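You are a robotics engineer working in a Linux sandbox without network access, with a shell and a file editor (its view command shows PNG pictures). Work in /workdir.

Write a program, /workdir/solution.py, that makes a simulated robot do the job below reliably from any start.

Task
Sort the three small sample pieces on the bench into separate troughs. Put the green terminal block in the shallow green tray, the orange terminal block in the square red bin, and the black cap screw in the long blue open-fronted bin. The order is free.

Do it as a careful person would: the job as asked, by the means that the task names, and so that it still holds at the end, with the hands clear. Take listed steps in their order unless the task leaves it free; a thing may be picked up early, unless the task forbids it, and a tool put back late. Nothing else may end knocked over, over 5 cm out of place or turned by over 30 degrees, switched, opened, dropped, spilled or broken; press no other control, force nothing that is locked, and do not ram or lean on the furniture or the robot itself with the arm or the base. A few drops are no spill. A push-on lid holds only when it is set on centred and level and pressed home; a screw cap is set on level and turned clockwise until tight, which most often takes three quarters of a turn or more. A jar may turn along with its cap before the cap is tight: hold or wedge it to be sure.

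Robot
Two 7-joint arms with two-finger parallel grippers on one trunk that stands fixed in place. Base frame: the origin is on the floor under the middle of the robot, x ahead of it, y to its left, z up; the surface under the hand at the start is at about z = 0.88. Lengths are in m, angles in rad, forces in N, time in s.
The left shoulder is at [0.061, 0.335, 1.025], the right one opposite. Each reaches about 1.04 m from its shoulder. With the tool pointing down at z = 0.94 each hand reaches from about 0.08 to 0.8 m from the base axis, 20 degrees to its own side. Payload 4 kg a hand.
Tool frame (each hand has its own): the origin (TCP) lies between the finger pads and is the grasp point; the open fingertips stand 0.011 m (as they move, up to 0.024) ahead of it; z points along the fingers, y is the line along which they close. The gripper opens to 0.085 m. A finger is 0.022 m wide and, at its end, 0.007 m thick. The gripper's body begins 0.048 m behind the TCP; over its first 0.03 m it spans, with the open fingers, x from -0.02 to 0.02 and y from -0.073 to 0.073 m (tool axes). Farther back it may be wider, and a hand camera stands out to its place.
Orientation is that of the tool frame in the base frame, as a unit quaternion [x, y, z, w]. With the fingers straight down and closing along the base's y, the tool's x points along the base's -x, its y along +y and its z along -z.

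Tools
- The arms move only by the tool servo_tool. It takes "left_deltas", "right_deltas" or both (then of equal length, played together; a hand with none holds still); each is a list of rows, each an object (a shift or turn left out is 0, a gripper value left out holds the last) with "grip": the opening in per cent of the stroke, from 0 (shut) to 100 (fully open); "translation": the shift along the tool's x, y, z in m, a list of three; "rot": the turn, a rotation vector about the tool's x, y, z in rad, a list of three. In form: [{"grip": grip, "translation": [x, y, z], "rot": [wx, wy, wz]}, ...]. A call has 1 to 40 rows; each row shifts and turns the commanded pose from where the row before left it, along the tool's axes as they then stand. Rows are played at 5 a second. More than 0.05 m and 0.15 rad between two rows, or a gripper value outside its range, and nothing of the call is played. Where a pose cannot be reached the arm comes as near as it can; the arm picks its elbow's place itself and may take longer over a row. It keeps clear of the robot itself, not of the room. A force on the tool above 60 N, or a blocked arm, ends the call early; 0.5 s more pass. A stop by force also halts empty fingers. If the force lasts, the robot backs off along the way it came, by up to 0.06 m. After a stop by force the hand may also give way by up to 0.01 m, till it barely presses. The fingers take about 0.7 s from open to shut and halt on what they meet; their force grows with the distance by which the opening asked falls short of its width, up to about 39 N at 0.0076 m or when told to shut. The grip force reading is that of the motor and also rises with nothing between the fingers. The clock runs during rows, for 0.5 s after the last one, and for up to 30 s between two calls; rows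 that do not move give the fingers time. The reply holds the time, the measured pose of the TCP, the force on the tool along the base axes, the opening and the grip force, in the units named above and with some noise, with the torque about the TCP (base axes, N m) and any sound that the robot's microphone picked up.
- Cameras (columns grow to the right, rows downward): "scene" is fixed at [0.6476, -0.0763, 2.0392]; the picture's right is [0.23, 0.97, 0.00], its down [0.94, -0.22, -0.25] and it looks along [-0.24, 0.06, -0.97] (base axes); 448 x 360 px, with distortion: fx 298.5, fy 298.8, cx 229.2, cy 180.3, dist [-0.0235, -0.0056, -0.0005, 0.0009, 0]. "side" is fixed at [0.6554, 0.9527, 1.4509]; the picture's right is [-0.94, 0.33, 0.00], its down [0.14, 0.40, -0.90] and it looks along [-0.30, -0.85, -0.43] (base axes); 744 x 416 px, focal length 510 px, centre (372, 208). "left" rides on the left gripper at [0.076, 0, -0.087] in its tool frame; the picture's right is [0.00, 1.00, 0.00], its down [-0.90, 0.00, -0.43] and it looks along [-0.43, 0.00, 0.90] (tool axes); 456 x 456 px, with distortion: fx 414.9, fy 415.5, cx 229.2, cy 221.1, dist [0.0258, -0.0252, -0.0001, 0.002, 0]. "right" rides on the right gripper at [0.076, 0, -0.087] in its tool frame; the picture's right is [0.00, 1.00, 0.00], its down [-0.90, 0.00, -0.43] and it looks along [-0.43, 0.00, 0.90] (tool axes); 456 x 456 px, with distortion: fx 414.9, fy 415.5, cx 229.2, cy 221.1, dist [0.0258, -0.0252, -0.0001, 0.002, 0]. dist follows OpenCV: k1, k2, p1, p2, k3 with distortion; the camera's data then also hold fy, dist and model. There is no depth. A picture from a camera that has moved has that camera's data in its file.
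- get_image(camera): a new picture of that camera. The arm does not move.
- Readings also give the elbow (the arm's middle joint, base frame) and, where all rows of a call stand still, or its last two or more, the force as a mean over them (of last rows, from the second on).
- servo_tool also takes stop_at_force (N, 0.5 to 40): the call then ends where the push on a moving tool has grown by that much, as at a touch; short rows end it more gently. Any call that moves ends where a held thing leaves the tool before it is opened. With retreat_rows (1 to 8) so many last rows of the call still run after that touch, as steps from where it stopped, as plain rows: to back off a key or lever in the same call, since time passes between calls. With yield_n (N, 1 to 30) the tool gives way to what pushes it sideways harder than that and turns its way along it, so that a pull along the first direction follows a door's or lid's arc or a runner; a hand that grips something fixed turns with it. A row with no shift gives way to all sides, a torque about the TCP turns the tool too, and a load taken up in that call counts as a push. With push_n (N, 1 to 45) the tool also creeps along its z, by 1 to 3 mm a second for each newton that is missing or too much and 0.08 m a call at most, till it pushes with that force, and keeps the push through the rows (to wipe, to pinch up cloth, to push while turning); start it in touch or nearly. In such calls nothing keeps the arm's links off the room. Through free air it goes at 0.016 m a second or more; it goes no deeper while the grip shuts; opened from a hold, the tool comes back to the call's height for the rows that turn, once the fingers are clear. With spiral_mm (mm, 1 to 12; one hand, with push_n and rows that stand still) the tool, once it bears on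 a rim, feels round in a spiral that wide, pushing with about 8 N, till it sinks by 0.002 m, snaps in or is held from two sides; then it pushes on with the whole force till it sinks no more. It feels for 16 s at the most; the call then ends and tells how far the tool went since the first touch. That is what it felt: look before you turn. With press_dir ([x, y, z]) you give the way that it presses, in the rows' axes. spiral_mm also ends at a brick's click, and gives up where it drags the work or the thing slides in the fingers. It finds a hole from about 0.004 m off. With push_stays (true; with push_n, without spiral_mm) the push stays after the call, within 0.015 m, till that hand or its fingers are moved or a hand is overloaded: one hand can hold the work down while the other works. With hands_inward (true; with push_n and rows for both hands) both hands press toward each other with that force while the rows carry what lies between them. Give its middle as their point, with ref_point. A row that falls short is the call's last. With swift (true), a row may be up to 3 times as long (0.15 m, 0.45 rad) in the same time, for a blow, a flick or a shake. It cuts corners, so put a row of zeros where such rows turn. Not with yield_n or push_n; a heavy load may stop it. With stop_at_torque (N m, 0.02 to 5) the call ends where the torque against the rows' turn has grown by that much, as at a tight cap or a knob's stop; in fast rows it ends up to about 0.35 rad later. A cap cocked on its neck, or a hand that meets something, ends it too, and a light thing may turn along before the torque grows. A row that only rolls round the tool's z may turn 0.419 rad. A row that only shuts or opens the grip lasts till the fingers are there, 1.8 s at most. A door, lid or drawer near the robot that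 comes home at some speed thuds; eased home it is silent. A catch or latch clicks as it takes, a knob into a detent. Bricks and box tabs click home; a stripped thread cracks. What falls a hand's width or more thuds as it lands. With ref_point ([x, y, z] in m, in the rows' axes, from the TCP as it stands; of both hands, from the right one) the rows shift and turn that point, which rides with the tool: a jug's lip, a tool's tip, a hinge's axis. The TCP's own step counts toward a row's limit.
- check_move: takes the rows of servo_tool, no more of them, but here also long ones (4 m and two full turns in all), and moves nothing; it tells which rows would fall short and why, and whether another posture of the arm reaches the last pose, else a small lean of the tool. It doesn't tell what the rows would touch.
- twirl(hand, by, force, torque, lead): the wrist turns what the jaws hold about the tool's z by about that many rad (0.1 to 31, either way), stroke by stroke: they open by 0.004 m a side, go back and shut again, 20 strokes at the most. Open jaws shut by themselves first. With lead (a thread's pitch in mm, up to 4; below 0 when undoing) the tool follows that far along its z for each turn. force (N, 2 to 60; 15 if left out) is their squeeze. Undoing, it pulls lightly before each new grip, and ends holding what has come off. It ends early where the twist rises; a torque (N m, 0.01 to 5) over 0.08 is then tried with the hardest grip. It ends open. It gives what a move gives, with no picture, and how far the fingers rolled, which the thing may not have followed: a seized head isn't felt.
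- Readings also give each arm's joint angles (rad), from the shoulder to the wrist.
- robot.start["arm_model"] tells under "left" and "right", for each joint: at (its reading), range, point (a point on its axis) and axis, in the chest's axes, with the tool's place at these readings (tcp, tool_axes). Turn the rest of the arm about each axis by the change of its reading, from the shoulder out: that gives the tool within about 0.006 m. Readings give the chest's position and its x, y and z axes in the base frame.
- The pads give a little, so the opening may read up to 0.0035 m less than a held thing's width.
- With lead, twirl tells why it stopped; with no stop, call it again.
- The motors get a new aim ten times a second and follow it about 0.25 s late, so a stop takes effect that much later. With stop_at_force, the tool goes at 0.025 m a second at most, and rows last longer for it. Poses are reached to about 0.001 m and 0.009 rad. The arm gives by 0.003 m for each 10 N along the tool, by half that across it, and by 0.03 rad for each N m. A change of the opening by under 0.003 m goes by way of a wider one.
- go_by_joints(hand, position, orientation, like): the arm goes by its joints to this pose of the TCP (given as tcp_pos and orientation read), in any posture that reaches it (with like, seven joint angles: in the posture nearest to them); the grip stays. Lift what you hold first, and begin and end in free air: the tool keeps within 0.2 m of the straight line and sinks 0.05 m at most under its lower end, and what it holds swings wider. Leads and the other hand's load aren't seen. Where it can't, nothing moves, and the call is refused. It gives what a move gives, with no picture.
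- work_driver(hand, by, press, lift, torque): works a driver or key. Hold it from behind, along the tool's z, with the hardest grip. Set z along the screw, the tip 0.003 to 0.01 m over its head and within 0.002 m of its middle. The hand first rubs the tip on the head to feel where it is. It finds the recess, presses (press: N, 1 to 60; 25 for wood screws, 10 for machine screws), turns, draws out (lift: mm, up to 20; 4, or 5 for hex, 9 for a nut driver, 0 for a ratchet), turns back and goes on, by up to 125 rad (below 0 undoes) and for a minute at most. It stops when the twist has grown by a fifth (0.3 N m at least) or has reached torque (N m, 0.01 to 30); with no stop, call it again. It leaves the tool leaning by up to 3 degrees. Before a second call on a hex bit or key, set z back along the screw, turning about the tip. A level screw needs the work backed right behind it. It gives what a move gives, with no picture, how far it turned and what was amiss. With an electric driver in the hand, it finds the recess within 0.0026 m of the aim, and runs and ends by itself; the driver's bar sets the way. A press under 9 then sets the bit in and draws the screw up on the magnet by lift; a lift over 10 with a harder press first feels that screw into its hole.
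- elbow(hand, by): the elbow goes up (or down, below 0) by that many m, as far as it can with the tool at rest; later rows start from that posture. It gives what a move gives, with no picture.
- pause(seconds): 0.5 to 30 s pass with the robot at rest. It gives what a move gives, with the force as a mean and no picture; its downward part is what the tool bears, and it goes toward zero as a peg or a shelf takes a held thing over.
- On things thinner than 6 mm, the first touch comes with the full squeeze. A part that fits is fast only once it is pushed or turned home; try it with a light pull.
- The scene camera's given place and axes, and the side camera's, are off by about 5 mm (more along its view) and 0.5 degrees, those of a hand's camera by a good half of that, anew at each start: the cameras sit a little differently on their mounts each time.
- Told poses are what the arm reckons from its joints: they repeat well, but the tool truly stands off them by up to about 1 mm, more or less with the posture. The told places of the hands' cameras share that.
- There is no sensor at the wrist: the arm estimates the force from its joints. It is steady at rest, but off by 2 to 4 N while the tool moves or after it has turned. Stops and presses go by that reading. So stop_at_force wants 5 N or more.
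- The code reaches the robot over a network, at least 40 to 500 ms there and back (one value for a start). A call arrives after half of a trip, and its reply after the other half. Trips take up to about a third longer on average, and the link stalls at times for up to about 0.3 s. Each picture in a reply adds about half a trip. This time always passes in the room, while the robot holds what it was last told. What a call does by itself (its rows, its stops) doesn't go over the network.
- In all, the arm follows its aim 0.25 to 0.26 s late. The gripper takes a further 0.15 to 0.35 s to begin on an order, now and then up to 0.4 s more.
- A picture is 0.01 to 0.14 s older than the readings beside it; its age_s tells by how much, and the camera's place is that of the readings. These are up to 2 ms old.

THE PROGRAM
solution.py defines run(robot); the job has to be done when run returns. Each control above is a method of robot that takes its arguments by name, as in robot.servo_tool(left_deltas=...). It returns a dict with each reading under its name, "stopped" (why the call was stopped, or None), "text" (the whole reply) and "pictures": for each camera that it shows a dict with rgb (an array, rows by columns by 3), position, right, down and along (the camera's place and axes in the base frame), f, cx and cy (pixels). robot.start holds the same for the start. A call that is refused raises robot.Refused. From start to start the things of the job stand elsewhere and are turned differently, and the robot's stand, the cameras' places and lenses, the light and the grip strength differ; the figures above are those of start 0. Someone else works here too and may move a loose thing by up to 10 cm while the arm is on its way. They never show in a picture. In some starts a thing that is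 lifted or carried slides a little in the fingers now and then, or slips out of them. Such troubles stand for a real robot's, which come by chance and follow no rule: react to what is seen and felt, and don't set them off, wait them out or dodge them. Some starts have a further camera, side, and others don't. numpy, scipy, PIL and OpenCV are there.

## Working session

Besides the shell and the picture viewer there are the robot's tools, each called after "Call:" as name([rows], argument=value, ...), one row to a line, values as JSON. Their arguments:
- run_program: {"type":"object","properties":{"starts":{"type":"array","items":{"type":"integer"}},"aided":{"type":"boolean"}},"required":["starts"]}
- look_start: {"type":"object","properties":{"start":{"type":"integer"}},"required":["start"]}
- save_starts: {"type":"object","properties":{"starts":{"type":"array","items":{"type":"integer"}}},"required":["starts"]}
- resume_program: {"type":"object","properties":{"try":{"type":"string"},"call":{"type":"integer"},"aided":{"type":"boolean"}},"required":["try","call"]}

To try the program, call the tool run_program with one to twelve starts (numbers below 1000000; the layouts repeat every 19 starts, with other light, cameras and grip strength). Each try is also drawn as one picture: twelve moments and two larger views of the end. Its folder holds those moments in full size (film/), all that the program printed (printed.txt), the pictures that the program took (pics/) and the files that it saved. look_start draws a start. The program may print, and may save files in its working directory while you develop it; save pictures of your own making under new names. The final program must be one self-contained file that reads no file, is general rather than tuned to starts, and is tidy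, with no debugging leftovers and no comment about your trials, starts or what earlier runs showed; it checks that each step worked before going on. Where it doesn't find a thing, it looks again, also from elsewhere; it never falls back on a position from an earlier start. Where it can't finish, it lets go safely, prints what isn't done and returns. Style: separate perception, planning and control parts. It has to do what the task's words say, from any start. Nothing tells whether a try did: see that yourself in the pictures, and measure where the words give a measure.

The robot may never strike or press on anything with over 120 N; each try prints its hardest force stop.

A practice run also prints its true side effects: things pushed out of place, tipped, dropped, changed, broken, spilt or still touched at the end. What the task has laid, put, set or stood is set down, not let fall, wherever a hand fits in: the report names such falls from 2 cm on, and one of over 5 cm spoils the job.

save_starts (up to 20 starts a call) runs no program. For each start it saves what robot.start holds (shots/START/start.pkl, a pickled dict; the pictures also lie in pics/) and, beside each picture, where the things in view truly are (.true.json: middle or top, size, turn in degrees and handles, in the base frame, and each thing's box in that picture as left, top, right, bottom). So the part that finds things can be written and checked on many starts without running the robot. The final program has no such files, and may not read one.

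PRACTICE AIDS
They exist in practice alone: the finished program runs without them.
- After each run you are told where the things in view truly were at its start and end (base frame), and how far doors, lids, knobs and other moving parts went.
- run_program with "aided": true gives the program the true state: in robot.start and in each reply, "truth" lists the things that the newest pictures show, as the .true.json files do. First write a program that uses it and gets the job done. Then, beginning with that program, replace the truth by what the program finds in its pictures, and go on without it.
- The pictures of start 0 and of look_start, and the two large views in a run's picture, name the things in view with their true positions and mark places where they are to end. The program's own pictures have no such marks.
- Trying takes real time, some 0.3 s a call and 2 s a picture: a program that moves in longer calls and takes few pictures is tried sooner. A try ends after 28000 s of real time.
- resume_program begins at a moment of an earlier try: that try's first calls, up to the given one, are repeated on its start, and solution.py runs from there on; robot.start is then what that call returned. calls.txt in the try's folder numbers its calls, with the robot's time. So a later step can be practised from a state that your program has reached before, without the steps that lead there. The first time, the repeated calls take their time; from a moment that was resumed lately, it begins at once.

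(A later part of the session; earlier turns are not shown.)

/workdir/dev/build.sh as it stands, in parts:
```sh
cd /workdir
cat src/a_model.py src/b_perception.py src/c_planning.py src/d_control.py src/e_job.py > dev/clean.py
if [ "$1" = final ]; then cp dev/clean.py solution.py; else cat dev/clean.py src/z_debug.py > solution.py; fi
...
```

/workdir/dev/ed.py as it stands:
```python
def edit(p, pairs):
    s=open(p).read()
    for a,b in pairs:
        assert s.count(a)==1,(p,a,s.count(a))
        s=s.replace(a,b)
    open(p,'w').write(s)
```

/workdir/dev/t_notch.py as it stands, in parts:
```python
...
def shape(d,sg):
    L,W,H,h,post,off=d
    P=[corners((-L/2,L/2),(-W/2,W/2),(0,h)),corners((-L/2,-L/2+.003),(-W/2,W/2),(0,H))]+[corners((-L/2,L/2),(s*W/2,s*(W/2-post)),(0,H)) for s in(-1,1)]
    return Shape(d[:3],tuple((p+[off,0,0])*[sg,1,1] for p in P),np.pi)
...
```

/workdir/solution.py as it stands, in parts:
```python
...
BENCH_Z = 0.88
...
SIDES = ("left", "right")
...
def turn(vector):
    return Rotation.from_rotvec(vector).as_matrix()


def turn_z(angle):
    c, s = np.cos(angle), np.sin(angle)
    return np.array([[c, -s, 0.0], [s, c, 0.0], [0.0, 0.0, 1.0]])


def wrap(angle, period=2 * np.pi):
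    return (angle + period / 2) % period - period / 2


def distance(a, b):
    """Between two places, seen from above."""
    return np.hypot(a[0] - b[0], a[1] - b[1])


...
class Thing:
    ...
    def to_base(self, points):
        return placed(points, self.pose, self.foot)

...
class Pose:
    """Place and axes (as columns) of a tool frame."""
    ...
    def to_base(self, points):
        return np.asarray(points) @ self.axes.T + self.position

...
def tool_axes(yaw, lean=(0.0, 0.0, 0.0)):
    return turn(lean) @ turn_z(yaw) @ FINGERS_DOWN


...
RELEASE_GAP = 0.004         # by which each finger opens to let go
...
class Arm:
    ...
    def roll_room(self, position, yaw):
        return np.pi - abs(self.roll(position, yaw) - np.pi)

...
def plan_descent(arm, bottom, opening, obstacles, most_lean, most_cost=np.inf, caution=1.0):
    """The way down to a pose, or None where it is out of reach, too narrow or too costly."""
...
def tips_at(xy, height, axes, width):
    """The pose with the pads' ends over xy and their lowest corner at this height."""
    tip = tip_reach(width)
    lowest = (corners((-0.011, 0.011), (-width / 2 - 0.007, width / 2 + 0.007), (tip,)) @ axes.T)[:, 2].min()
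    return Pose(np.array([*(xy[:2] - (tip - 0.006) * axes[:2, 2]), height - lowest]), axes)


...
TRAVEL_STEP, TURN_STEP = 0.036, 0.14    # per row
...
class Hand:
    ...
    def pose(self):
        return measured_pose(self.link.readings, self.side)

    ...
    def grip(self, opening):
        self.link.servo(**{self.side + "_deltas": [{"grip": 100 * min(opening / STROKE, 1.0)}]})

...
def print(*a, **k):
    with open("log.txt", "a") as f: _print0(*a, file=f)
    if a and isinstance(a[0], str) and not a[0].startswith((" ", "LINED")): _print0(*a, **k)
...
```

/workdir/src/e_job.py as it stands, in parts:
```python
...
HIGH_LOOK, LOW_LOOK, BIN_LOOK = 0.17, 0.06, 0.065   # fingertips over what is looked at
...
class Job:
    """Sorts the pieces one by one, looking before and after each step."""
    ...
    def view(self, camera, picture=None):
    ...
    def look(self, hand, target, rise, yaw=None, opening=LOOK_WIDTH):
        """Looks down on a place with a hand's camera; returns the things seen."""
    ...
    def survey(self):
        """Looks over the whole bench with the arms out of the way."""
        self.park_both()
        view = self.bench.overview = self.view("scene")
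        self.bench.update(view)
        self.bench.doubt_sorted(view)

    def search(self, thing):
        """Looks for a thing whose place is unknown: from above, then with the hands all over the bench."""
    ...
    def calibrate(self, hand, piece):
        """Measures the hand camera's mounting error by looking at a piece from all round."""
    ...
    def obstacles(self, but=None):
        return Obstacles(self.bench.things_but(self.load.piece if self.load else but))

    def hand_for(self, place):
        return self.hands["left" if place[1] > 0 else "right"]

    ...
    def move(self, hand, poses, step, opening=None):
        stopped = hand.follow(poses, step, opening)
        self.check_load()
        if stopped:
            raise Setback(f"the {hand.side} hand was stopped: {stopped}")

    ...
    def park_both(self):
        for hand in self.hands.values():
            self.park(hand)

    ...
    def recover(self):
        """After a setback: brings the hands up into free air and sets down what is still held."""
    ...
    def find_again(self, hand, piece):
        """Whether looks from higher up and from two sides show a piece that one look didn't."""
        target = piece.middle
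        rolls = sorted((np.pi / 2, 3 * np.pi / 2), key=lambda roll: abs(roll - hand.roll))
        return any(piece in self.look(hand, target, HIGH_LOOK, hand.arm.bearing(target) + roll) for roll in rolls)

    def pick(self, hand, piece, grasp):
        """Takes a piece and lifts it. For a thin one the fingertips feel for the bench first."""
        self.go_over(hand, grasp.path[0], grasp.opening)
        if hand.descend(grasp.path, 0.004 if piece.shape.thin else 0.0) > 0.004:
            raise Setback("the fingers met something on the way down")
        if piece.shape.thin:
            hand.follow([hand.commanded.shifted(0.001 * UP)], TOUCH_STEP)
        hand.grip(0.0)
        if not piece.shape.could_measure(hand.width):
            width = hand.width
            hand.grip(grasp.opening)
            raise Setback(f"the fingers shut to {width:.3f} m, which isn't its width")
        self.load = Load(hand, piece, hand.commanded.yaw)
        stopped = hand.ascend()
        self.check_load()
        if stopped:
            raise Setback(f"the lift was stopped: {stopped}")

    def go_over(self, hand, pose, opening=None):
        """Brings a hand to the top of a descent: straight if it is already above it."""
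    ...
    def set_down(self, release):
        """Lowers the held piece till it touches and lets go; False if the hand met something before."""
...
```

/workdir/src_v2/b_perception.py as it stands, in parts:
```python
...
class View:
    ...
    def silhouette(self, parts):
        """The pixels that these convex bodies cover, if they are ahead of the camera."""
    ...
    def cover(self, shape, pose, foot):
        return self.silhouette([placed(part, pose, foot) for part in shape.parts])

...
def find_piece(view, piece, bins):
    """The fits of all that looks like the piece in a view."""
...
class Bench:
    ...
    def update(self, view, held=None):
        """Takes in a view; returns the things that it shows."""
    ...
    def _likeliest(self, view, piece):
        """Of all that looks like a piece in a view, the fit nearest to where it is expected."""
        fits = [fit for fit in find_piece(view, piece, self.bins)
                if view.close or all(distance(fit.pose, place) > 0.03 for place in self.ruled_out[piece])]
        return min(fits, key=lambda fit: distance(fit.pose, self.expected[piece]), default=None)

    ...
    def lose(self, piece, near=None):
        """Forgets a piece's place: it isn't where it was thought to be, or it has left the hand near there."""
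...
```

```bash
cd /workdir; for s in 205 203; do d=runs/012_start$s; echo == $d; cat $d/log.txt | cut -c1-170; done
```

```text
== runs/012_start205
   v0 #0 scene grB[-7.3 -0.7 -0.1] reB[-7.3 2.1 0.5] blB[-8.2 0.2 0.5] gr[61.5 -105.3 -23.4] or[-6.3 0.1 -1.5]
   v1 #0 left grB[0.7 4.1 -0.1] blB[0.3 5.6 0.4] gr[-2.0 3.7 5.8] bl[185.2 -53.8 -74.8]
   v2 #0 right grB[2.4 2.8 0.2] reB[2.8 0.5 0.5] or[1.1 -0.9 0.3]
   v3 #5 scene grB[2.4 2.8 0.2] reB[2.8 0.5 0.5] blB[0.3 5.6 0.4] gr[-2.0 3.7 5.8] or[1.1 -0.9 0.3]
   v4 #8 right grB[0.3 4.9 1.1] reB[2.8 0.4 0.2] or[0.6 -0.4 -0.4]
   v5 #10 right reB[2.4 0.6 1.6] or[-1.0 -0.4 -0.4]
   v6 #12 right grB[-0.6 7.8 0.6] reB[-0.3 2.8 0.2] or[0.1 0.5 -0.4]
   v7 #14 right grB[0.4 4.4 0.1] reB[3.8 2.2 0.0] or[1.3 0.2 1.1]
 calibrated right [0.5 0.7 0. ]
     #15 t=42.7 straighten right [ 1.05  0.28  0.8   1.49 -0.2   1.45 -2.14] -> [ 0.48  0.24  0.02  1.47 -0.01  1.43 -2.34] [0.4288, -0.1463, 1.0802] None
   v8 #17 right grB[-3.6 6.7 0.6] reB[0.4 1.2 0.3] or[0.1 -0.1 -0.4]
   v9 #18 scene grB[-3.6 6.7 0.6] reB[0.4 1.2 0.3] blB[0.3 5.6 0.4] gr[-2.0 3.7 5.8]
LINED UP orange terminal block right open 57 askew -22 off 0 lean 0.00 clear 15.4 cost 0.84
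 descend #21 right to [ 0.428 -0.145  0.904] lean 0.00: height -1.1 mm; lateral [-0.3 -0.3] [-1.1, 0.6, 1.1] [ 0.2  0.4 -0.3  1.8  0.2  0.9 -0.4]
 grip #22 0.000 -> 0.0272
   v10 #25 right 
   v11 #26 scene grB[-3.6 6.7 0.6] reB[0.4 1.2 0.3] blB[0.3 5.6 0.4] gr[-2.0 3.7 5.8]
   v12 #28 right reB[1.6 1.2 1.3]
     #32 t=80.8 right stop: stopped in row 9 (right hand): the force on the tool changed by as much as was asked; the commanded pose now l [0.5714, -0.2231, 0.9082] [-0.5
 descend #32 right to [ 0.572 -0.224  0.911] lean 0.00: height -2.5 mm; lateral [-0.2  0.7] [-0.5, -0.7, 0.9] [ 0.1  0.6 -0.2  1.4  0.2  1.1 -0.3]
 grip #33 0.035 -> 0.0347
   v13 #36 right reB[-0.1 0.5 0.2] or[-1.3 -0.4 -1.4]
   v14 #39 right blB[-2.2 3.6 -0.1] gr[-0.1 -0.3 0.2]
   v15 #40 scene grB[-3.6 6.7 0.6] reB[-0.1 0.5 0.2] blB[-2.2 3.6 -0.1]
LINED UP green terminal block right open 55 askew -90 off 17 lean 0.14 clear 7.9 cost 2.14
 descend #43 right to [0.582 0.19  0.905] lean 0.14: height -1.1 mm; lateral [-0.8 -0.5] [-0.3, 0.0, 1.4] [ 0.7  1.1 -0.3  0.4  0.3  1.4 -0.2]
 grip #44 0.000 -> 0.0367
   v16 #47 right grB[-4.7 1.2 -0.0]
     #51 t=135.2 right stop: stopped in row 9 (right hand): the force on the tool changed by as much as was asked; the commanded pose now l [0.5272, 0.0131, 0.9086] [-0.4
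 descend #51 right to [0.527 0.013 0.909] lean 0.00: height -0.8 mm; lateral [-0.1 -0.1] [-0.4, 0.1, 1.3] [ 0.5  0.8 -0.3  1.2  0.2  1.2 -0.9]
 grip #52 0.045 -> 0.0448
   v17 #55 right grB[0.1 0.1 -0.0] gr[-1.1 -0.4 1.9]
   v18 #61 left grB[-3.2 -0.0 0.6] blB[-0.8 5.6 -0.9]
   v19 #63 left grB[-3.2 -4.9 -0.4] blB[-4.1 -2.6 0.5]
   v20 #65 left grB[6.4 -5.1 -0.1] blB[2.1 -2.5 -0.1]
     #67 t=169.6 straighten left [ 0.73  0.6   0.92  1.04 -0.47  1.69 -0.46] -> [ 0.29  0.52  0.01  1.01 -0.01  1.61 -0.78] [0.5593, 0.1785, 1.0941] None
   v21 #69 left blB[2.3 0.2 0.0]
black cap screw: it isn't where it was seen
   v22 #72 scene grB[6.4 -5.1 -0.1] reB[-0.1 0.5 0.2] blB[2.3 0.2 0.0] bl[-7.1 -0.7 2.5]
     #73 t=184.3 straighten left [ 0.11 -0.21  0.65  1.59  0.12  1.72 -2.52] -> [-0.72 -0.14  0.01  1.57  0.    1.7  -2.34] [0.2502, 0.4998, 1.1748] None
   v23 #75 left grB[6.1 2.2 0.2] blB[4.9 6.5 0.3] bl[3.5 3.6 0.3]
   v24 #77 left bl[5.3 -3.1 0.2]
   v25 #79 left blB[-2.3 -1.0 0.1] bl[-1.7 -4.8 0.4]
     #81 t=202.2 straighten left [-0.4   0.06 -0.75  1.66  0.04  1.44  0.75] -> [ 0.25  0.03 -0.06  1.68  0.    1.44  0.79] [0.3666, 0.2317, 1.0938] None
   v26 #83 left grB[-0.8 2.2 -0.0] blB[-3.1 4.8 0.2] bl[-3.0 2.1 0.4]
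 calibrated left [-2.6 -4.2  0. ]
   v27 #85 left blB[-1.8 5.8 0.2] bl[1.4 -1.2 0.2]
   v28 #86 scene grB[-0.8 2.2 -0.0] reB[-0.1 0.5 0.2] blB[-1.8 5.8 0.2]
LINED UP black cap screw left open 31 askew 0 off 5 lean 0.00 clear 55.8 cost 1.14
 descend #89 left to [0.371 0.229 0.905] lean 0.00: height -1.2 mm; lateral [0.1 0.4] [-0.7, 1.6, 5.0] [ 0.3  0.2 -0.1  2.1  0.   0.8  2.3]
 grip #91 0.000 -> 0.0079
   v29 #94 left blB[2.1 0.7 0.1]
   v30 #95 scene grB[-0.8 2.2 -0.0] reB[-0.1 0.5 0.2] blB[2.1 0.7 0.1]
   v31 #97 left blB[-0.4 -1.5 0.1]
     #101 t=243.6 left stop: stopped in row 8 (left hand): the force on the tool changed by as much as was asked; the commanded pose now li [0.5373, 0.3439, 0.9086] [-0.1
 descend #101 left to [0.538 0.343 0.909] lean 0.00: height -0.3 mm; lateral [-0.4  0.5] [-0.1, 0.2, 2.0] [ 0.3  0.6  0.5  1.6 -0.3  1.  -0.4]
 grip #102 0.016 -> 0.0157
   v32 #105 left blB[0.0 -2.0 0.2] bl[1.0 -1.3 -0.3]
     #107 t=257.1 straighten left [ 0.25 -0.04  0.63  1.48  0.02  1.7  -0.64] -> [-0.03 -0.03  0.37  1.47  0.01  1.7  -0.63] [0.3416, 0.4499, 1.1746] None
   v33 #109 scene grB[-0.8 2.2 -0.0] reB[-0.1 0.5 0.2] blB[0.0 -2.0 0.2]
green terminal block is in the green tray
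orange terminal block is in the red bin
black cap screw is in the blue bin
cpu 33 s
== runs/012_start203
   v0 #0 scene grB[5.7 2.7 -0.3] reB[3.3 4.0 -0.2] blB[7.7 4.6 -0.5] gr[6.0 4.3 -0.5] or[3.7 3.9 0.6] bl[6.3 2.5 0.9]
   v1 #0 left grB[4.2 -3.0 0.1] blB[1.3 0.8 0.1] gr[-0.3 -2.7 -0.1] bl[0.1 -2.7 0.3]
   v2 #0 right grB[0.9 -3.6 0.1] reB[-1.5 -3.3 0.3] or[-1.4 -2.0 -0.3] bl[-2.2 -5.0 0.6]
   v3 #5 scene grB[0.9 -3.6 0.1] reB[-1.5 -3.3 0.3] blB[1.3 0.8 0.1] gr[-0.3 -2.7 -0.1] or[-1.4 -2.0 -0.3] bl[-2.2 -5.0 0.6]
   v4 #8 left blB[0.7 1.5 0.1] gr[-0.2 -1.2 2.1]
   v5 #10 left blB[1.2 3.3 -0.2] gr[-0.5 -0.9 0.1] bl[-0.4 -1.2 1.6]
   v6 #12 left blB[0.5 2.7 -0.6] gr[-0.4 -1.5 1.3]
   v7 #14 left grB[4.2 -2.5 0.4] gr[0.4 -2.1 0.6]
 calibrated left [ 0.4 -0.2  0. ]
   v8 #16 left gr[0.7 -2.2 0.1]
   v9 #17 scene grB[4.2 -2.5 0.4] reB[-1.5 -3.3 0.3] blB[0.5 2.7 -0.6] or[-1.4 -2.0 -0.3] bl[-0.4 -1.2 1.6]
LINED UP green terminal block left open 45 askew -0 off 0 lean 0.00 clear 42.3 cost 0.07
 descend #20 left to [0.398 0.123 0.906] lean 0.00: height 0.1 mm; lateral [-0.2  0.4] [-1.8, -0.1, 0.4] [ 0.9  0.4  0.5  1.9 -0.2  0.9 -2.1]
 grip #21 0.000 -> 0.0000
 grip #22 0.045 -> 0.0452
green terminal block: the fingers shut to 0.000 m, which isn't its width
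     #25 t=45.0 straighten left [ 0.85 -0.2   0.65  1.64  0.12  1.66 -2.53] -> [ 0.03 -0.13  0.    1.62  0.    1.65 -2.35] [0.3183, 0.3247, 1.1583] None
   v10 #27 scene grB[4.2 -2.5 0.4] reB[-1.5 -3.3 0.3] blB[0.5 2.7 -0.6] or[-1.4 -2.0 -0.3] bl[-0.4 -1.2 1.6]
   v11 #30 right grB[2.8 -3.2 -0.9] reB[-3.5 -3.7 0.3] or[-1.4 -1.5 -0.6]
   v12 #32 right reB[-0.7 0.2 0.7] or[-2.0 0.0 1.2]
   v13 #34 right or[0.1 0.3 -0.5]
   v14 #36 right or[0.7 -1.8 -0.2]
 calibrated right [-0.6  1.2  0. ]
   v15 #38 right or[-0.7 -1.4 -0.8]
   v16 #39 scene grB[2.8 -3.2 -0.9] reB[-0.7 0.2 0.7] blB[0.5 2.7 -0.6] bl[-0.4 -1.2 1.6]
LINED UP orange terminal block right open 45 askew -0 off 0 lean 0.00 clear 80.3 cost 0.05
 descend #42 right to [ 0.358 -0.116  0.906] lean 0.00: height 0.4 mm; lateral [-0.2 -0.4] [0.5, 0.3, -0.8] [ 0.6  0.3 -0.1  2.   0.   0.8 -0.2]
 grip #43 0.000 -> 0.0267
   v17 #46 right grB[8.1 0.6 -0.7] reB[-0.6 -0.2 0.3]
     #50 t=88.0 right stop: stopped in row 7 (right hand): the force on the tool changed by as much as was asked; the commanded pose now l [0.5117, -0.3065, 0.9149] [2.0,
 descend #50 right to [ 0.511 -0.307  0.911] lean 0.00: height 4.2 mm; lateral [0.3 0.7] [2.0, -0.3, -0.9] [ 0.2  0.5  0.3  1.7 -0.2  1.  -0.8]
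 grip #51 0.035 -> 0.0347
   v18 #54 right reB[-0.5 -0.4 0.1] or[-1.3 0.7 -0.5]
   v19 #57 right 
   v20 #59 right blB[1.2 2.4 -0.8] gr[0.4 -1.3 -0.0]
   v21 #61 right blB[2.2 0.5 -0.5] gr[-0.4 -1.1 -0.8]
   v22 #62 scene grB[8.1 0.6 -0.7] reB[-0.5 -0.4 0.1] blB[2.2 0.5 -0.5] bl[-0.4 -1.2 1.6]
LINED UP green terminal block right open 39 askew 0 off 0 lean 0.27 clear 12.8 cost 1.44
 descend #65 right to [0.407 0.179 0.914] lean 0.27: height -1.7 mm; lateral [-0.2  0.4] [0.7, 0.9, -0.3] [ 1.1  0.7  0.2  1.4 -0.1  0.8 -2.1]
 grip #66 0.000 -> 0.0290
     #67 t=117.7 right stop: stopped in row 9 (right hand): the held thing left the tool; the commanded pose is now the measured one [0.4067, 0.1796, 0.9918] [-1.3, -0.5,
 grip #68 0.008 -> 0.0079
green terminal block: it left the fingers
   v23 #73 scene grB[8.1 0.6 -0.7] reB[-0.5 -0.4 0.1] blB[2.2 0.5 -0.5] gr[6.9 4.9 -0.6] bl[-0.4 -1.2 1.6]
   v24 #76 left grB[3.9 2.8 1.3] bl[-0.4 -1.8 1.0]
   v25 #77 scene grB[3.9 2.8 1.3] reB[-0.5 -0.4 0.1] blB[2.2 0.5 -0.5]
LINED UP black cap screw left open 20 askew 0 off 5 lean 0.11 clear 7.0 cost 2.57
 descend #80 left to [0.496 0.085 0.907] lean 0.11: height -2.1 mm; lateral [-2.3 -2.1] [0.0, 0.1, 0.9] [ 0.4  0.6 -0.2  1.6  0.2  0.9  0.6]
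 grip #82 0.000 -> 0.0079
   v26 #85 left blB[1.7 0.6 -0.1]
     #89 t=164.7 left stop: stopped in row 8 (left hand): the force on the tool changed by as much as was asked; the commanded pose now li [0.5406, 0.3262, 0.9108] [0.1, 
 descend #89 left to [0.542 0.329 0.909] lean 0.00: height 1.9 mm; lateral [-1.5 -2.4] [0.1, 0.0, -0.4] [-0.3  0.6 -0.5  1.6  0.3  1.   2.1]
 grip #90 0.016 -> 0.0155
   v27 #93 left blB[3.1 1.2 0.3] bl[0.6 -0.0 0.2]
   v28 #95 left grB[4.4 -2.5 0.4] blB[2.4 1.0 0.1] gr[-0.6 -1.0 3.0]
   v29 #96 scene grB[4.4 -2.5 0.4] reB[-0.5 -0.4 0.1] blB[2.4 1.0 0.1]
     #98 t=186.4 straighten left [-0.14  0.27 -0.68  1.45  0.18  1.47  2.16] -> [ 0.33  0.22 -0.06  1.46  0.02  1.47  2.33] [0.4328, 0.1846, 1.0944] None
   v30 #100 left blB[3.3 0.1 -0.1] gr[-0.2 -1.0 2.9]
   v31 #101 scene grB[4.4 -2.5 0.4] reB[-0.5 -0.4 0.1] blB[3.3 0.1 -0.1]
LINED UP green terminal block left open 55 askew 90 off 0 lean 0.28 clear 15.9 cost 1.57
 descend #104 left to [0.422 0.177 0.907] lean 0.28: height -0.7 mm; lateral [-1.2 -1. ] [-0.4, 0.7, 1.3] [ 0.5  0.3 -0.1  2.1  0.4  0.7  1.8]
 grip #105 0.000 -> 0.0376
   v32 #108 left grB[-0.4 -2.5 0.1]
     #112 t=214.7 left stop: stopped in row 5 (left hand): the force on the tool changed by as much as was asked; the commanded pose now li [0.6271, -0.0238, 0.9159] [-1.
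 descend #112 left to [ 0.629 -0.022  0.909] lean 0.00: height 6.6 mm; lateral [-1.5 -1.3] [-1.3, 1.6, 0.8] [ 0.6  1.   0.1  0.7 -0.   1.5  1. ]
 grip #113 0.045 -> 0.0452
   v33 #116 left grB[-0.1 -1.6 0.1] gr[0.8 1.8 14.6]
   v34 #120 scene grB[-0.1 -1.6 0.1] reB[-0.5 -0.4 0.1] blB[3.3 0.1 -0.1]
green terminal block is in the green tray
orange terminal block is in the red bin
black cap screw is in the blue bin
cpu 29 s
```

```bash
cd /workdir; cat dev/rv.py; python3 dev/rv.py 012_start205:1 2>&1 | tail -3
```

```text
# re-run perception on logged views: rv.py run:view ...
import sys,pickle,glob; sys.path.insert(0,'dev')
from t_ov import *
def load(run):
    a,b=run.split('.'); return pickle.load(open(f'runs/{int(a):03d}_start{b}/views.pkl','rb'))
def rebuild(r):
    v=View(r['name'],r['picture'],r['readings'],*r['args']); bins,pieces=make_things()
    for t in bins+pieces: t.pose=r['before'].get(t.name)
    NM={'green pass tray':0,'red reject bin':1,'screw bin':2}
    for t in r['truth'] or []:
        if t['name'] in NM: bins[NM[t['name']]].pose=np.array([*t['centre'][:2],np.radians(t['yaw']+90*(t['name']=='screw bin'))])
    return v,bins,pieces
if __name__=='__main__':
  ims=[];k=1.0 if len(sys.argv)>7 else 1.3; S=int(456*k)+1
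  for a in sys.argv[1:]:
    run,i=a.split(':'); r=load(run)[int(i)]; v,bins,pieces=rebuild(r); im=base(v,k)
    for b in bins:
        f=find_bin(v,b,bins); m=bin_blob(v,b)
        if m is not None:
            for p in v.outline(m,~in_work_area(v.ground)): cv2.circle(im,tuple(((p+.5)*k).astype(int)),1,(0,0,0),-1)
        if f: draw(v,im,f.shape,f.pose,f.foot,(0,255,255),k); b.pose=f.pose
    for p in pieces:
        for f in find_piece(v,p,bins): draw(v,im,f.shape,f.pose,f.foot,(255,255,0),k)
    cv2.putText(im,a,(3,16),0,.55,(255,255,255),2)
    c=np.zeros((S,S,3),np.uint8); c[:im.shape[0],:im.shape[1]]=im; ims.append(c)
  n=4 if len(ims)>6 else min(3,len(ims))
  while len(ims)%n: ims.append(np.zeros((S,S,3),np.uint8))
  cv2.imwrite('view/a.png',np.vstack([np.hstack(ims[i:i+n]) for i in range(0,len(ims),n)]))
    a,b=run.split('.'); return pickle.load(open(f'runs/{int(a):03d}_start{b}/views.pkl','rb'))
    ^^^
ValueError: not enough values to unpack (expected 2, got 1)
```

```bash
cd /workdir; python3 dev/rv.py 12.205:1 12.205:3 12.205:14 2>&1 | tail -3
```

```text
(no output)
```

View /workdir/view/a.png

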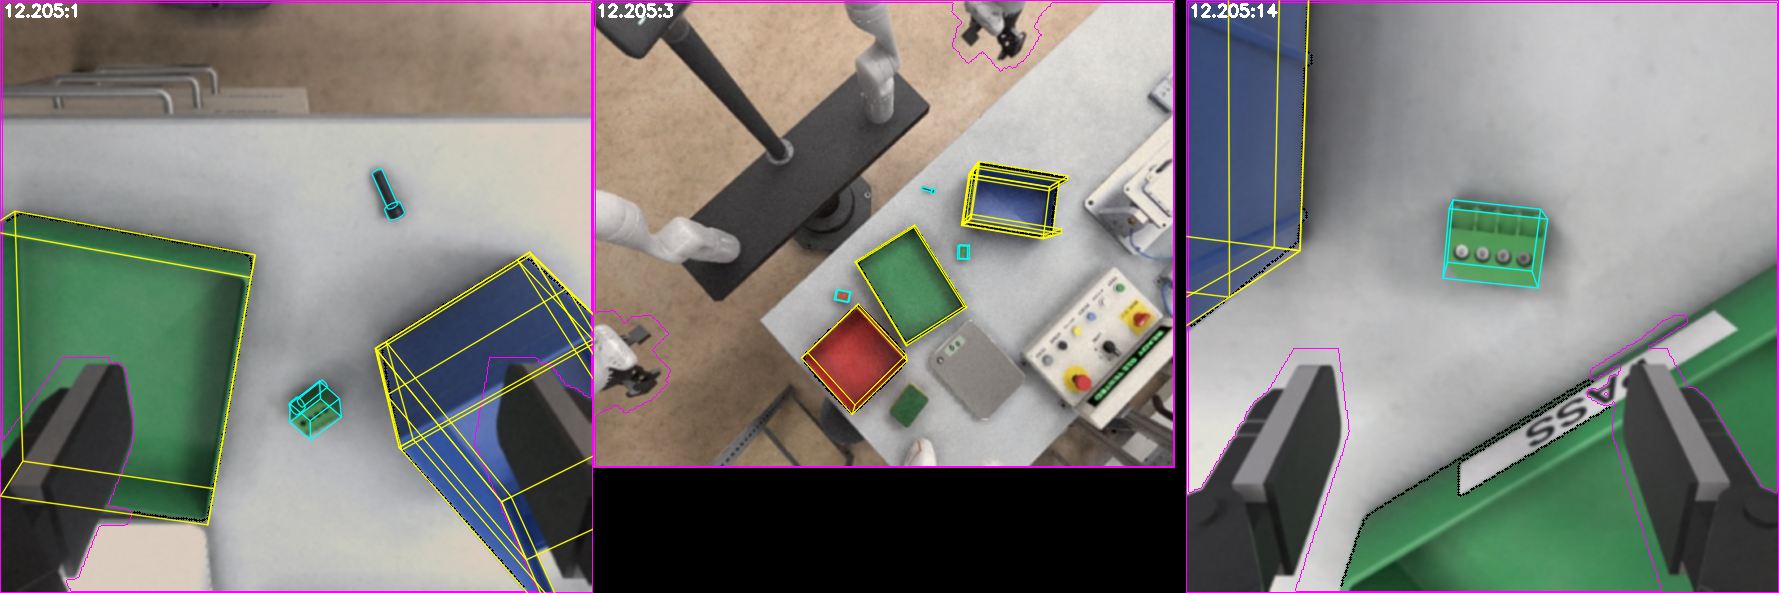

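```bash
cd /workdir; for f in $(grep -l "left the fingers" runs/*/log.txt); do echo == $f; grep -v '^   v' $f | grep -B4 "left the fingers" | cut -c1-200; done
```

```text
== runs/006_start0/log.txt
 descend #17 left to [0.338 0.173 0.905] lean 0.00: height -1.7 mm; lateral [ 0.6 -0.6] [0.1, 0.2, 3.4] [ 0.1  0.3 -0.6  2.1  0.2  0.8  2.2]
 grip #19 0.000 -> 0.0080
black cap screw: it couldn't be set down in the blue bin
     #41 t=78.6 left stop: stopped in row 13 (left hand): the held thing left the tool; the commanded pose is now the measured one [0.4596, 0.1683, 1.0103] [-0.2, 0.1, -2.8] w 0.0 ['heard: thud']
survey: it left the fingers
== runs/008_start7/log.txt
 grip #29 0.035 -> 0.0348
LINED UP black cap screw (True, 'left', 0.008, 0.028, 0.0171, 0.01)
 descend #38 left to [ 0.397 -0.106  0.905] lean 0.00: height -1.7 mm; lateral [ 0.3 -1.2] [-1.2, 4.5, 1.4] [ 0.8  0.7 -0.3  1.3  0.2  1.1  0.3]
 grip #40 0.000 -> 0.0080
black cap screw: it left the fingers
== runs/009_start27/log.txt
 descend #44 right to [ 0.448 -0.12   0.906] lean 0.00: height 0.2 mm; lateral [ 0.1 -0.5] [-0.3, -0.7, 0.9] [ 0.3  0.5 -0.2  1.7  0.1  0.9 -1.3]
 grip #45 0.000 -> 0.0271
     #47 t=92.3 right stop: stopped in row 7 (right hand): the held thing left the tool; the commanded pose is now the measured one [0.5454, -0.1781, 1.0568] [0.1, -0.7, 1.4] w 0.0 []
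 grip #48 0.008 -> 0.0079
orange terminal block: it left the fingers
== runs/009_start28/log.txt
LINED UP black cap screw (True, 'left', 0.008, 0.028, 0.0253, 0.01)
 descend #70 left to [ 0.405 -0.195  0.905] lean 0.00: height -1.4 mm; lateral [-2.4 -1.2] [-0.3, 0.9, 0.7] [ 1.1  0.9  0.2  1.  -0.2  1.3 -1.1]
 grip #72 0.000 -> 0.0080
 grip #79 0.008 -> 0.0080
black cap screw: it left the fingers
== runs/010_start105/log.txt
LINED UP green terminal block (True, 'left', 0.027, 0.047, 0.102, 0.0)
 descend #19 left to [0.412 0.274 0.906] lean 0.00: height -0.1 mm; lateral [-0.3  1.5] [-1.7, -0.3, -1.6] [ 0.3  0.3  0.2  2.  -0.1  0.8  0.5]
 grip #20 0.000 -> 0.0267
 grip #22 0.008 -> 0.0081
green terminal block: it left the fingers
== runs/010_start109/log.txt
 descend #68 right to [ 0.401 -0.335  0.91 ] lean 0.12: height -1.0 mm; lateral [-0.7  1.6] [0.4, 1.2, -0.7] [ 0.   0.2  0.1  2.1 -0.2  0.7  2.4]
 grip #69 0.000 -> 0.0287
     #70 t=122.5 right stop: stopped in row 8 (right hand): the held thing left the tool; the commanded pose is now the measured one [0.3999, -0.3345, 0.9816] [-2.1, 0.1, -0.4] w 0.0 []
 grip #71 0.008 -> 0.0081
orange terminal block: it left the fingers
== runs/012_start203/log.txt
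 descend #65 right to [0.407 0.179 0.914] lean 0.27: height -1.7 mm; lateral [-0.2  0.4] [0.7, 0.9, -0.3] [ 1.1  0.7  0.2  1.4 -0.1  0.8 -2.1]
 grip #66 0.000 -> 0.0290
     #67 t=117.7 right stop: stopped in row 9 (right hand): the held thing left the tool; the commanded pose is now the measured one [0.4067, 0.1796, 0.9918] [-1.3, -0.5, -2.7] w 0.0 []
 grip #68 0.008 -> 0.0079
green terminal block: it left the fingers
```

```bash
cd /workdir; cp -r src src_v3; python3 - <<'E'
import sys; sys.path.insert(0,'dev')
from ed import edit
edit('src/b_perception.py', [('''        """Of all that looks like a piece in a view, the fit nearest to where it is expected."""
        fits = [fit for fit in find_piece(view, piece, self.bins)
                if view.close or all(distance(fit.pose, place) > 0.03 for place in self.ruled_out[piece])]
''','''        """Of all that looks like a piece and is no part of another, the fit nearest to where it is expected."""
        taken = view.silhouette([other.to_base(part) for other in self.pieces
                                 if other is not piece and other.pose is not None for part in other.shape.parts])
        fits = [fit for fit in find_piece(view, piece, self.bins)
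                if taken[view.cover(fit.shape, fit.pose, fit.foot)].mean() < 0.5
                and (view.close or all(distance(fit.pose, place) > 0.03 for place in self.ruled_out[piece]))]
''')])
edit('src/e_job.py', [('''            width = hand.width
            hand.grip(grasp.opening)
''','''            width = hand.width
            if hand.is_shut:
                self.bench.lose(piece, piece.pose)
            hand.grip(grasp.opening)
''')])
E
cat > dev/x_holds.py <<'E'

# ---- hold test ----
def _hold_test(robot):
    job = Job(robot)
    for camera in ("scene", *SIDES):
        job.bench.update(job.view(camera, job.link.readings["pictures"][camera]))
    job.survey()
    pieces = [p for p in job.bench.pieces if p.pose is not None]
    def room(p):
        o = job.obstacles(p); return np.linalg.norm(o.points[:, :2] - p.pose[:2], axis=1).min()
    thin = _MODE(robot) == "screw"
    piece = max([p for p in pieces if p.shape.thin == thin], key=room)
    hand = job.hand_for(piece.pose)
    job.calibrate(hand, piece)
    home = piece.pose[:2].copy()
    for (base, aside, askew, roll, pitch, gap) in _CASES(robot):
        try:
            job.recover()
            if piece.pose is None: job.search(piece)
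            if piece not in job.look(hand, piece.middle, HIGH_LOOK) and not job.find_again(hand, piece): job.bench.lose(piece); continue
            size = piece.shape.size
            mid = -0.005 if thin and not base else 0.0
            spot_l = turn_z(base) @ (mid + aside, 0, 0)
            hold = min(piece.shape.holds, key=lambda h: abs(h.yaw - base - askew) + 100 * distance(h.spot, spot_l))
            opening = hold.span + 2 * gap
            best = None
            for flip in (0, np.pi):
                spot, yaw = piece.to_base((*hold.spot, 0.0)), piece.pose[2] + hold.yaw + flip
                if best is None or hand.arm.roll_room(spot, yaw) > hand.arm.roll_room(spot, best): best = yaw
            job.look(hand, piece.middle, LOW_LOOK, best, opening + 0.012)
            yaw = best + wrap(piece.pose[2] + hold.yaw - best, np.pi)
            spot = piece.to_base((*hold.spot, 0.0))
            bottom = tips_at(spot, piece.foot + piece.shape.tip_height, tool_axes(yaw) @ turn((roll, pitch, 0.0)), opening)
            g = plan_descent(hand.arm, bottom, opening, job.obstacles(piece), 0.16)
            tag = "CASE base %.1f aside %.0f askew %.2f roll %.2f pitch %.2f gap %.1f:" % (base, 1000 * aside, askew, roll, pitch, 1000 * gap)
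            if g is None: print(tag, "no plan"); continue
            try:
                job.pick(hand, piece, g); w0 = hand.width
                p = hand.commanded
                job.move(hand, [Pose(np.array([*home, 1.06]), tool_axes(p.yaw))], TRAVEL_STEP)
                job.move(hand, [Pose(np.array([*(home + (0.0, 0.08)), 1.06]), tool_axes(p.yaw + 0.4)), Pose(np.array([*home, 1.03]), tool_axes(p.yaw))], TRAVEL_STEP)
                w1 = hand.width
                op = w1 + 2 * RELEASE_GAP
                rel = plan_descent(hand.arm, tips_at(home, BENCH_Z + piece.shape.tip_height, tool_axes(p.yaw), op), op, job.obstacles(), 0.16)
                job.go_over(hand, rel.path[0])
                ok = job.set_down(rel)
                print(tag, "held %.1f -> %.1f, set down %s" % (1000 * w0, 1000 * w1, ok), piece.shape is piece.shapes[0])
            except Setback as e:
                print(tag, "FAILED", e)
        except Setback as e:
            print("setback", e)
    job.park_both()
def _MODE(robot):
    return "screw" if _KEY(robot) in _SCREW else "block"
def _KEY(robot):
    t = [t for t in robot.start["truth"] if t["name"] == "cap screw"][0]["centre"]
    return min(_STARTS, key=lambda k: distance(_STARTS[k], t))
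_STARTS = {200: (0.339, 0.032), 207: (0.501, 0.112), 208: (0.399, 0.171), 211: (0.397, -0.112)}
_SCREW = (200, 211)
H = np.pi / 2
def _CASES(robot):
    return {
     207: [(0,0,0,.11,0,.006),(0,0,0,.23,0,.006),(0,0,0,-.23,0,.006),(0,0,0,.23,.15,.006),(0,0,0,.23,.41,.006),(0,0,0,0,.41,.006),(0,0,0,0,-.41,.006),(H,0,0,.23,0,.006),(H,0,0,.11,-.28,.006),(0,0,0,.11,0,.0035),(0,0,0,.23,0,.0035)],
     208: [(0,0,.78,0,0,.006),(0,.009,.78,0,0,.006),(0,.009,-.78,0,0,.006),(0,.009,0,0,.41,.006),(0,-.009,0,0,.41,.006),(0,.009,.39,.23,0,.006),(0,0,.78,.23,.28,.006),(H,.007,.39,0,0,.006),(H,.007,-.39,0,0,.006),(H,.007,0,.23,.28,.006),(H,0,.39,.11,0,.006)],
     200: [(0,0,0,.11,0,.006),(0,0,0,0,.28,.006),(0,0,0,0,.41,.006),(0,0,0,0,-.41,.006),(0,0,.78,0,0,.006),(0,0,-.78,0,.28,.006),(0,.014,0,0,0,.006),(0,-.007,0,0,0,.006),(0,-.007,0,0,.41,.006),(0,-.007,0,0,-.41,.006),(0,.014,.78,0,0,.006),(0,-.007,.78,0,0,.006)],
     211: [(H,0,0,0,0,.006),(H,.005,0,0,0,.006),(H,.01,0,0,0,.006),(H,0,0,0,.28,.006),(H,.005,0,0,.41,.006),(H,-.005,0,0,.41,.006),(H,0,.39,0,0,.006),(H,0,0,.11,0,.006),(H,.01,0,0,.28,.006),(H,-.01,0,0,.28,.006),(H,.005,.39,0,.15,.006)],
    }[_KEY(robot)]
_run0 = _hold_test
E
sh dev/build.sh; cat dev/x_holds.py >> solution.py; python3 -c "import solution"
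```

```text
1569 solution.py
```

Call:
run_program(starts=[207,208,200,211], aided=true)

```text
start 207: the program ran to its end; ended at 284 s after 188 calls; force stops 0; side effects: none; picture: runs/013_start207/film.png
truly, at the start (base frame, m): terminal block middle [0.399, -0.039, 0.893], turned -174.0 degrees; green pass tray middle [0.716, -0.085, 0.902], turned -8.0 degrees; terminal block middle [0.371, -0.247, 0.893], turned -79.0 degrees; red reject bin middle [0.677, -0.34, 0.92], turned -10.0 degrees; cap screw middle [0.501, 0.112, 0.886], turned 36.0 degrees; screw bin middle [0.676, 0.261, 0.942], turned 109.0 degrees
truly, at the end (base frame, m): terminal block middle [0.399, -0.039, 0.893], turned -174.0 degrees; green pass tray middle [0.716, -0.085, 0.902], turned -8.0 degrees; terminal block middle [0.371, -0.252, 0.893], turned -82.0 degrees; red reject bin middle [0.677, -0.34, 0.92], turned -10.0 degrees; cap screw middle [0.501, 0.112, 0.886], turned 36.0 degrees; screw bin middle [0.676, 0.261, 0.942], turned 109.0 degrees
truly, parts that move: top drawer slides from 0 (shut) to 420 (open) mm: 0 at the start, 0 to 0 on the way, 0 at the end; middle drawer slides from 0 (shut) to 420 (open) mm: 0 at the start, 0 to 0 on the way, 0 at the end
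CASE base 0.0 aside 0 askew 0.00 roll 0.11 pitch 0.00 gap 6.0: held 26.9 -> 26.9, set down True True
CASE base 0.0 aside 0 askew 0.00 roll 0.23 pitch 0.00 gap 6.0: held 26.9 -> 26.9, set down True True
CASE base 0.0 aside 0 askew 0.00 roll -0.23 pitch 0.00 gap 6.0: held 27.2 -> 27.2, set down True True
CASE base 0.0 aside 0 askew 0.00 roll 0.23 pitch 0.15 gap 6.0: held 28.1 -> 28.1, set down True True
CASE base 0.0 aside 0 askew 0.00 roll 0.23 pitch 0.41 gap 6.0: held 27.5 -> 27.2, set down True True
CASE base 0.0 aside 0 askew 0.00 roll 0.00 pitch 0.41 gap 6.0: held 26.9 -> 26.9, set down True True
CASE base 0.0 aside 0 askew 0.00 roll 0.00 pitch -0.41 gap 6.0: held 26.9 -> 26.9, set down True True
CASE base 1.6 aside 0 askew 0.00 roll 0.23 pitch 0.00 gap 6.0: held 39.9 -> 39.9, set down True True
CASE base 1.6 aside 0 askew 0.00 roll 0.11 pitch -0.28 gap 6.0: held 38.4 -> 38.4, set down True True
CASE base 0.0 aside 0 askew 0.00 roll 0.11 pitch 0.00 gap 3.5: held 26.9 -> 26.9, set down True True
CASE base 0.0 aside 0 askew 0.00 roll 0.23 pitch 0.00 gap 3.5: held 27.2 -> 27.2, set down True True
cpu 7 s

start 208: the program ran to its end; ended at 419 s after 267 calls; force stops 0; side effects: none; picture: runs/013_start208/film.png
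truly, at the start (base frame, m): terminal block middle [0.401, 0.09, 0.893], turned -167.0 degrees; green pass tray middle [0.643, 0.095, 0.902], turned -174.0 degrees; terminal block middle [0.34, -0.151, 0.893], turned 174.0 degrees; red reject bin middle [0.539, -0.264, 0.92], turned -149.0 degrees; cap screw middle [0.399, 0.171, 0.886], turned 114.0 degrees; screw bin middle [0.492, 0.449, 0.942], turned -126.0 degrees
truly, at the end (base frame, m): terminal block middle [0.401, 0.09, 0.893], turned -167.0 degrees; green pass tray middle [0.643, 0.095, 0.902], turned -174.0 degrees; terminal block middle [0.324, -0.152, 0.893], turned -174.0 degrees; red reject bin middle [0.539, -0.264, 0.92], turned -149.0 degrees; cap screw middle [0.399, 0.171, 0.886], turned 114.0 degrees; screw bin middle [0.492, 0.449, 0.942], turned -126.0 degrees
truly, parts that move: top drawer slides from 0 (shut) to 420 (open) mm: 0 at the start, 0 to 0 on the way, 0 at the end; middle drawer slides from 0 (shut) to 420 (open) mm: 0 at the start, 0 to 0 on the way, 0 at the end; zero button slides from 0 (shut) to 4 (open) mm: -0 at the start, -0 to -0 on the way, -0 at the end; home button slides from 0 (shut) to 4 (open) mm: -0 at the start, -0 to -0 on the way, -0 at the end; shuttle button slides from 0 (shut) to 4 (open) mm: -0 at the start, -0 to -0 on the way, -0 at the end; index button slides from 0 (shut) to 4 (open) mm: -0 at the start, -0 to -0 on the way, -0 at the end; emergency stop slides from 0 (shut) to 9 (open) mm: 0 at the start, 0 to 0 on the way, 0 at the end; station button slides from 0 (shut) to 4 (open) mm: -0 at the start, -0 to -0 on the way, -0 at the end
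CASE base 0.0 aside 0 askew 0.78 roll 0.00 pitch 0.00 gap 6.0: held 45.2 -> 45.2, set down True True
CASE base 0.0 aside 9 askew 0.78 roll 0.00 pitch 0.00 gap 6.0: no plan
CASE base 0.0 aside 9 askew -0.78 roll 0.00 pitch 0.00 gap 6.0: held 41.3 -> 41.3, set down True True
CASE base 0.0 aside 9 askew 0.00 roll 0.00 pitch 0.41 gap 6.0: held 26.9 -> 26.9, set down True True
CASE base 0.0 aside -9 askew 0.00 roll 0.00 pitch 0.41 gap 6.0: held 26.9 -> 26.9, set down True True
CASE base 0.0 aside 9 askew 0.39 roll 0.23 pitch 0.00 gap 6.0: held 26.9 -> 26.9, set down True True
setback the orange terminal block is nowhere to be seen
setback the orange terminal block is nowhere to be seen
setback the orange terminal block is nowhere to be seen
setback the orange terminal block is nowhere to be seen
cpu 18 s

start 200: the program ran to its end; ended at 1058 s after 582 calls; force stops 0; side effects: screw is still touched; picture: runs/013_start200/film.png
truly, at the start (base frame, m): terminal block middle [0.412, 0.274, 0.893], turned -32.0 degrees; green pass tray middle [0.6, 0.04, 0.902], turned 4.0 degrees; terminal block middle [0.586, -0.14, 0.893], turned 126.0 degrees; red reject bin middle [0.57, -0.317, 0.92], turned -95.0 degrees; cap screw middle [0.339, 0.032, 0.886], turned 50.0 degrees; screw bin middle [0.689, 0.336, 0.942], turned -24.0 degrees
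truly, at the end (base frame, m): terminal block middle [0.412, 0.274, 0.893], turned -32.0 degrees; green pass tray middle [0.6, 0.04, 0.902], turned 4.0 degrees; terminal block middle [0.586, -0.14, 0.893], turned 126.0 degrees; red reject bin middle [0.57, -0.317, 0.92], turned -95.0 degrees; cap screw middle [0.072, -0.071, 0.145], turned 16.0 degrees; screw bin middle [0.689, 0.336, 0.942], turned -24.0 degrees
truly, parts that move: top drawer slides from 0 (shut) to 420 (open) mm: 0 at the start, 0 to 0 on the way, -0 at the end; test fixture clamp pad slides from 0 (shut) to 3 (open) mm: -0 at the start, -0 to -0 on the way, -0 at the end; parts scale tare button slides from 0 (shut) to 2 (open) mm: -0 at the start, -0 to -0 on the way, -0 at the end; zero button slides from 0 (shut) to 4 (open) mm: -0 at the start, -0 to -0 on the way, -0 at the end; home button slides from 0 (shut) to 4 (open) mm: -0 at the start, -0 to -0 on the way, -0 at the end; shuttle button slides from 0 (shut) to 4 (open) mm: -0 at the start, -0 to -0 on the way, -0 at the end; emergency stop slides from 0 (shut) to 9 (open) mm: 0 at the start, 0 to 0 on the way, 0 at the end; index button slides from 0 (shut) to 4 (open) mm: -0 at the start, -0 to -0 on the way, -0 at the end
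CASE base 0.0 aside 0 askew 0.00 roll 0.11 pitch 0.00 gap 6.0: held 8.0 -> 8.0, set down True True
CASE base 0.0 aside 0 askew 0.00 roll 0.00 pitch 0.28 gap 6.0: held 7.6 -> 7.6, set down True True
CASE base 0.0 aside 0 askew 0.00 roll 0.00 pitch 0.41 gap 6.0: FAILED the fingers shut to 0.000 m, which isn't its width
setback the black cap screw is nowhere to be seen
setback the black cap screw is nowhere to be seen
setback the black cap screw is nowhere to be seen
setback the black cap screw is nowhere to be seen
setback the black cap screw is nowhere to be seen
setback the black cap screw is nowhere to be seen
setback the right hand was stopped: the arm fell short
setback the black cap screw is nowhere to be seen
setback the black cap screw is nowhere to be seen
cpu 33 s

start 211: the program ran to its end; ended at 399 s after 204 calls; force stops 0; side effects: none; picture: runs/013_start211/film.png
truly, at the start (base frame, m): terminal block middle [0.439, 0.027, 0.893], turned 92.0 degrees; green pass tray middle [0.612, 0.038, 0.902], turned -87.0 degrees; terminal block middle [0.422, -0.183, 0.893], turned -9.0 degrees; red reject bin middle [0.585, -0.321, 0.92], turned 177.0 degrees; cap screw middle [0.397, -0.112, 0.886], turned 37.0 degrees; screw bin middle [0.568, 0.456, 0.942], turned 168.0 degrees
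truly, at the end (base frame, m): terminal block middle [0.439, 0.027, 0.893], turned 92.0 degrees; green pass tray middle [0.612, 0.038, 0.902], turned -87.0 degrees; terminal block middle [0.422, -0.183, 0.893], turned -9.0 degrees; red reject bin middle [0.585, -0.321, 0.92], turned 177.0 degrees; cap screw middle [0.395, -0.109, 0.885], turned 179.0 degrees; screw bin middle [0.568, 0.456, 0.942], turned 168.0 degrees
truly, parts that move: top drawer slides from 0 (shut) to 420 (open) mm: 0 at the start, 0 to 0 on the way, 0 at the end; middle drawer slides from 0 (shut) to 420 (open) mm: 0 at the start, 0 to 0 on the way, 0 at the end; parts scale tare button slides from 0 (shut) to 2 (open) mm: -0 at the start, -0 to -0 on the way, -0 at the end
CASE base 1.6 aside 0 askew 0.00 roll 0.00 pitch 0.00 gap 6.0: FAILED the fingers shut to 0.000 m, which isn't its width
CASE base 1.6 aside 5 askew 0.00 roll 0.00 pitch 0.00 gap 6.0: held 37.6 -> 37.6, set down True True
CASE base 1.6 aside 10 askew 0.00 roll 0.00 pitch 0.00 gap 6.0: held 37.6 -> 37.6, set down True True
CASE base 1.6 aside 0 askew 0.00 roll 0.00 pitch 0.28 gap 6.0: held 37.2 -> 37.2, set down True True
CASE base 1.6 aside 5 askew 0.00 roll 0.00 pitch 0.41 gap 6.0: held 37.2 -> 37.2, set down True True
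CASE base 1.6 aside -5 askew 0.00 roll 0.00 pitch 0.41 gap 6.0: held 37.2 -> 37.2, set down True True
CASE base 1.6 aside 0 askew 0.39 roll 0.00 pitch 0.00 gap 6.0: held 37.2 -> 37.2, set down True True
CASE base 1.6 aside 0 askew 0.00 roll 0.11 pitch 0.00 gap 6.0: held 37.2 -> 37.2, set down True True
CASE base 1.6 aside 10 askew 0.00 roll 0.00 pitch 0.28 gap 6.0: held 37.2 -> 37.2, set down True True
CASE base 1.6 aside -10 askew 0.00 roll 0.00 pitch 0.28 gap 6.0: held 37.2 -> 37.2, set down True True
CASE base 1.6 aside 5 askew 0.39 roll 0.00 pitch 0.15 gap 6.0: held 38.0 -> 38.0, set down True True
cpu 10 s
```

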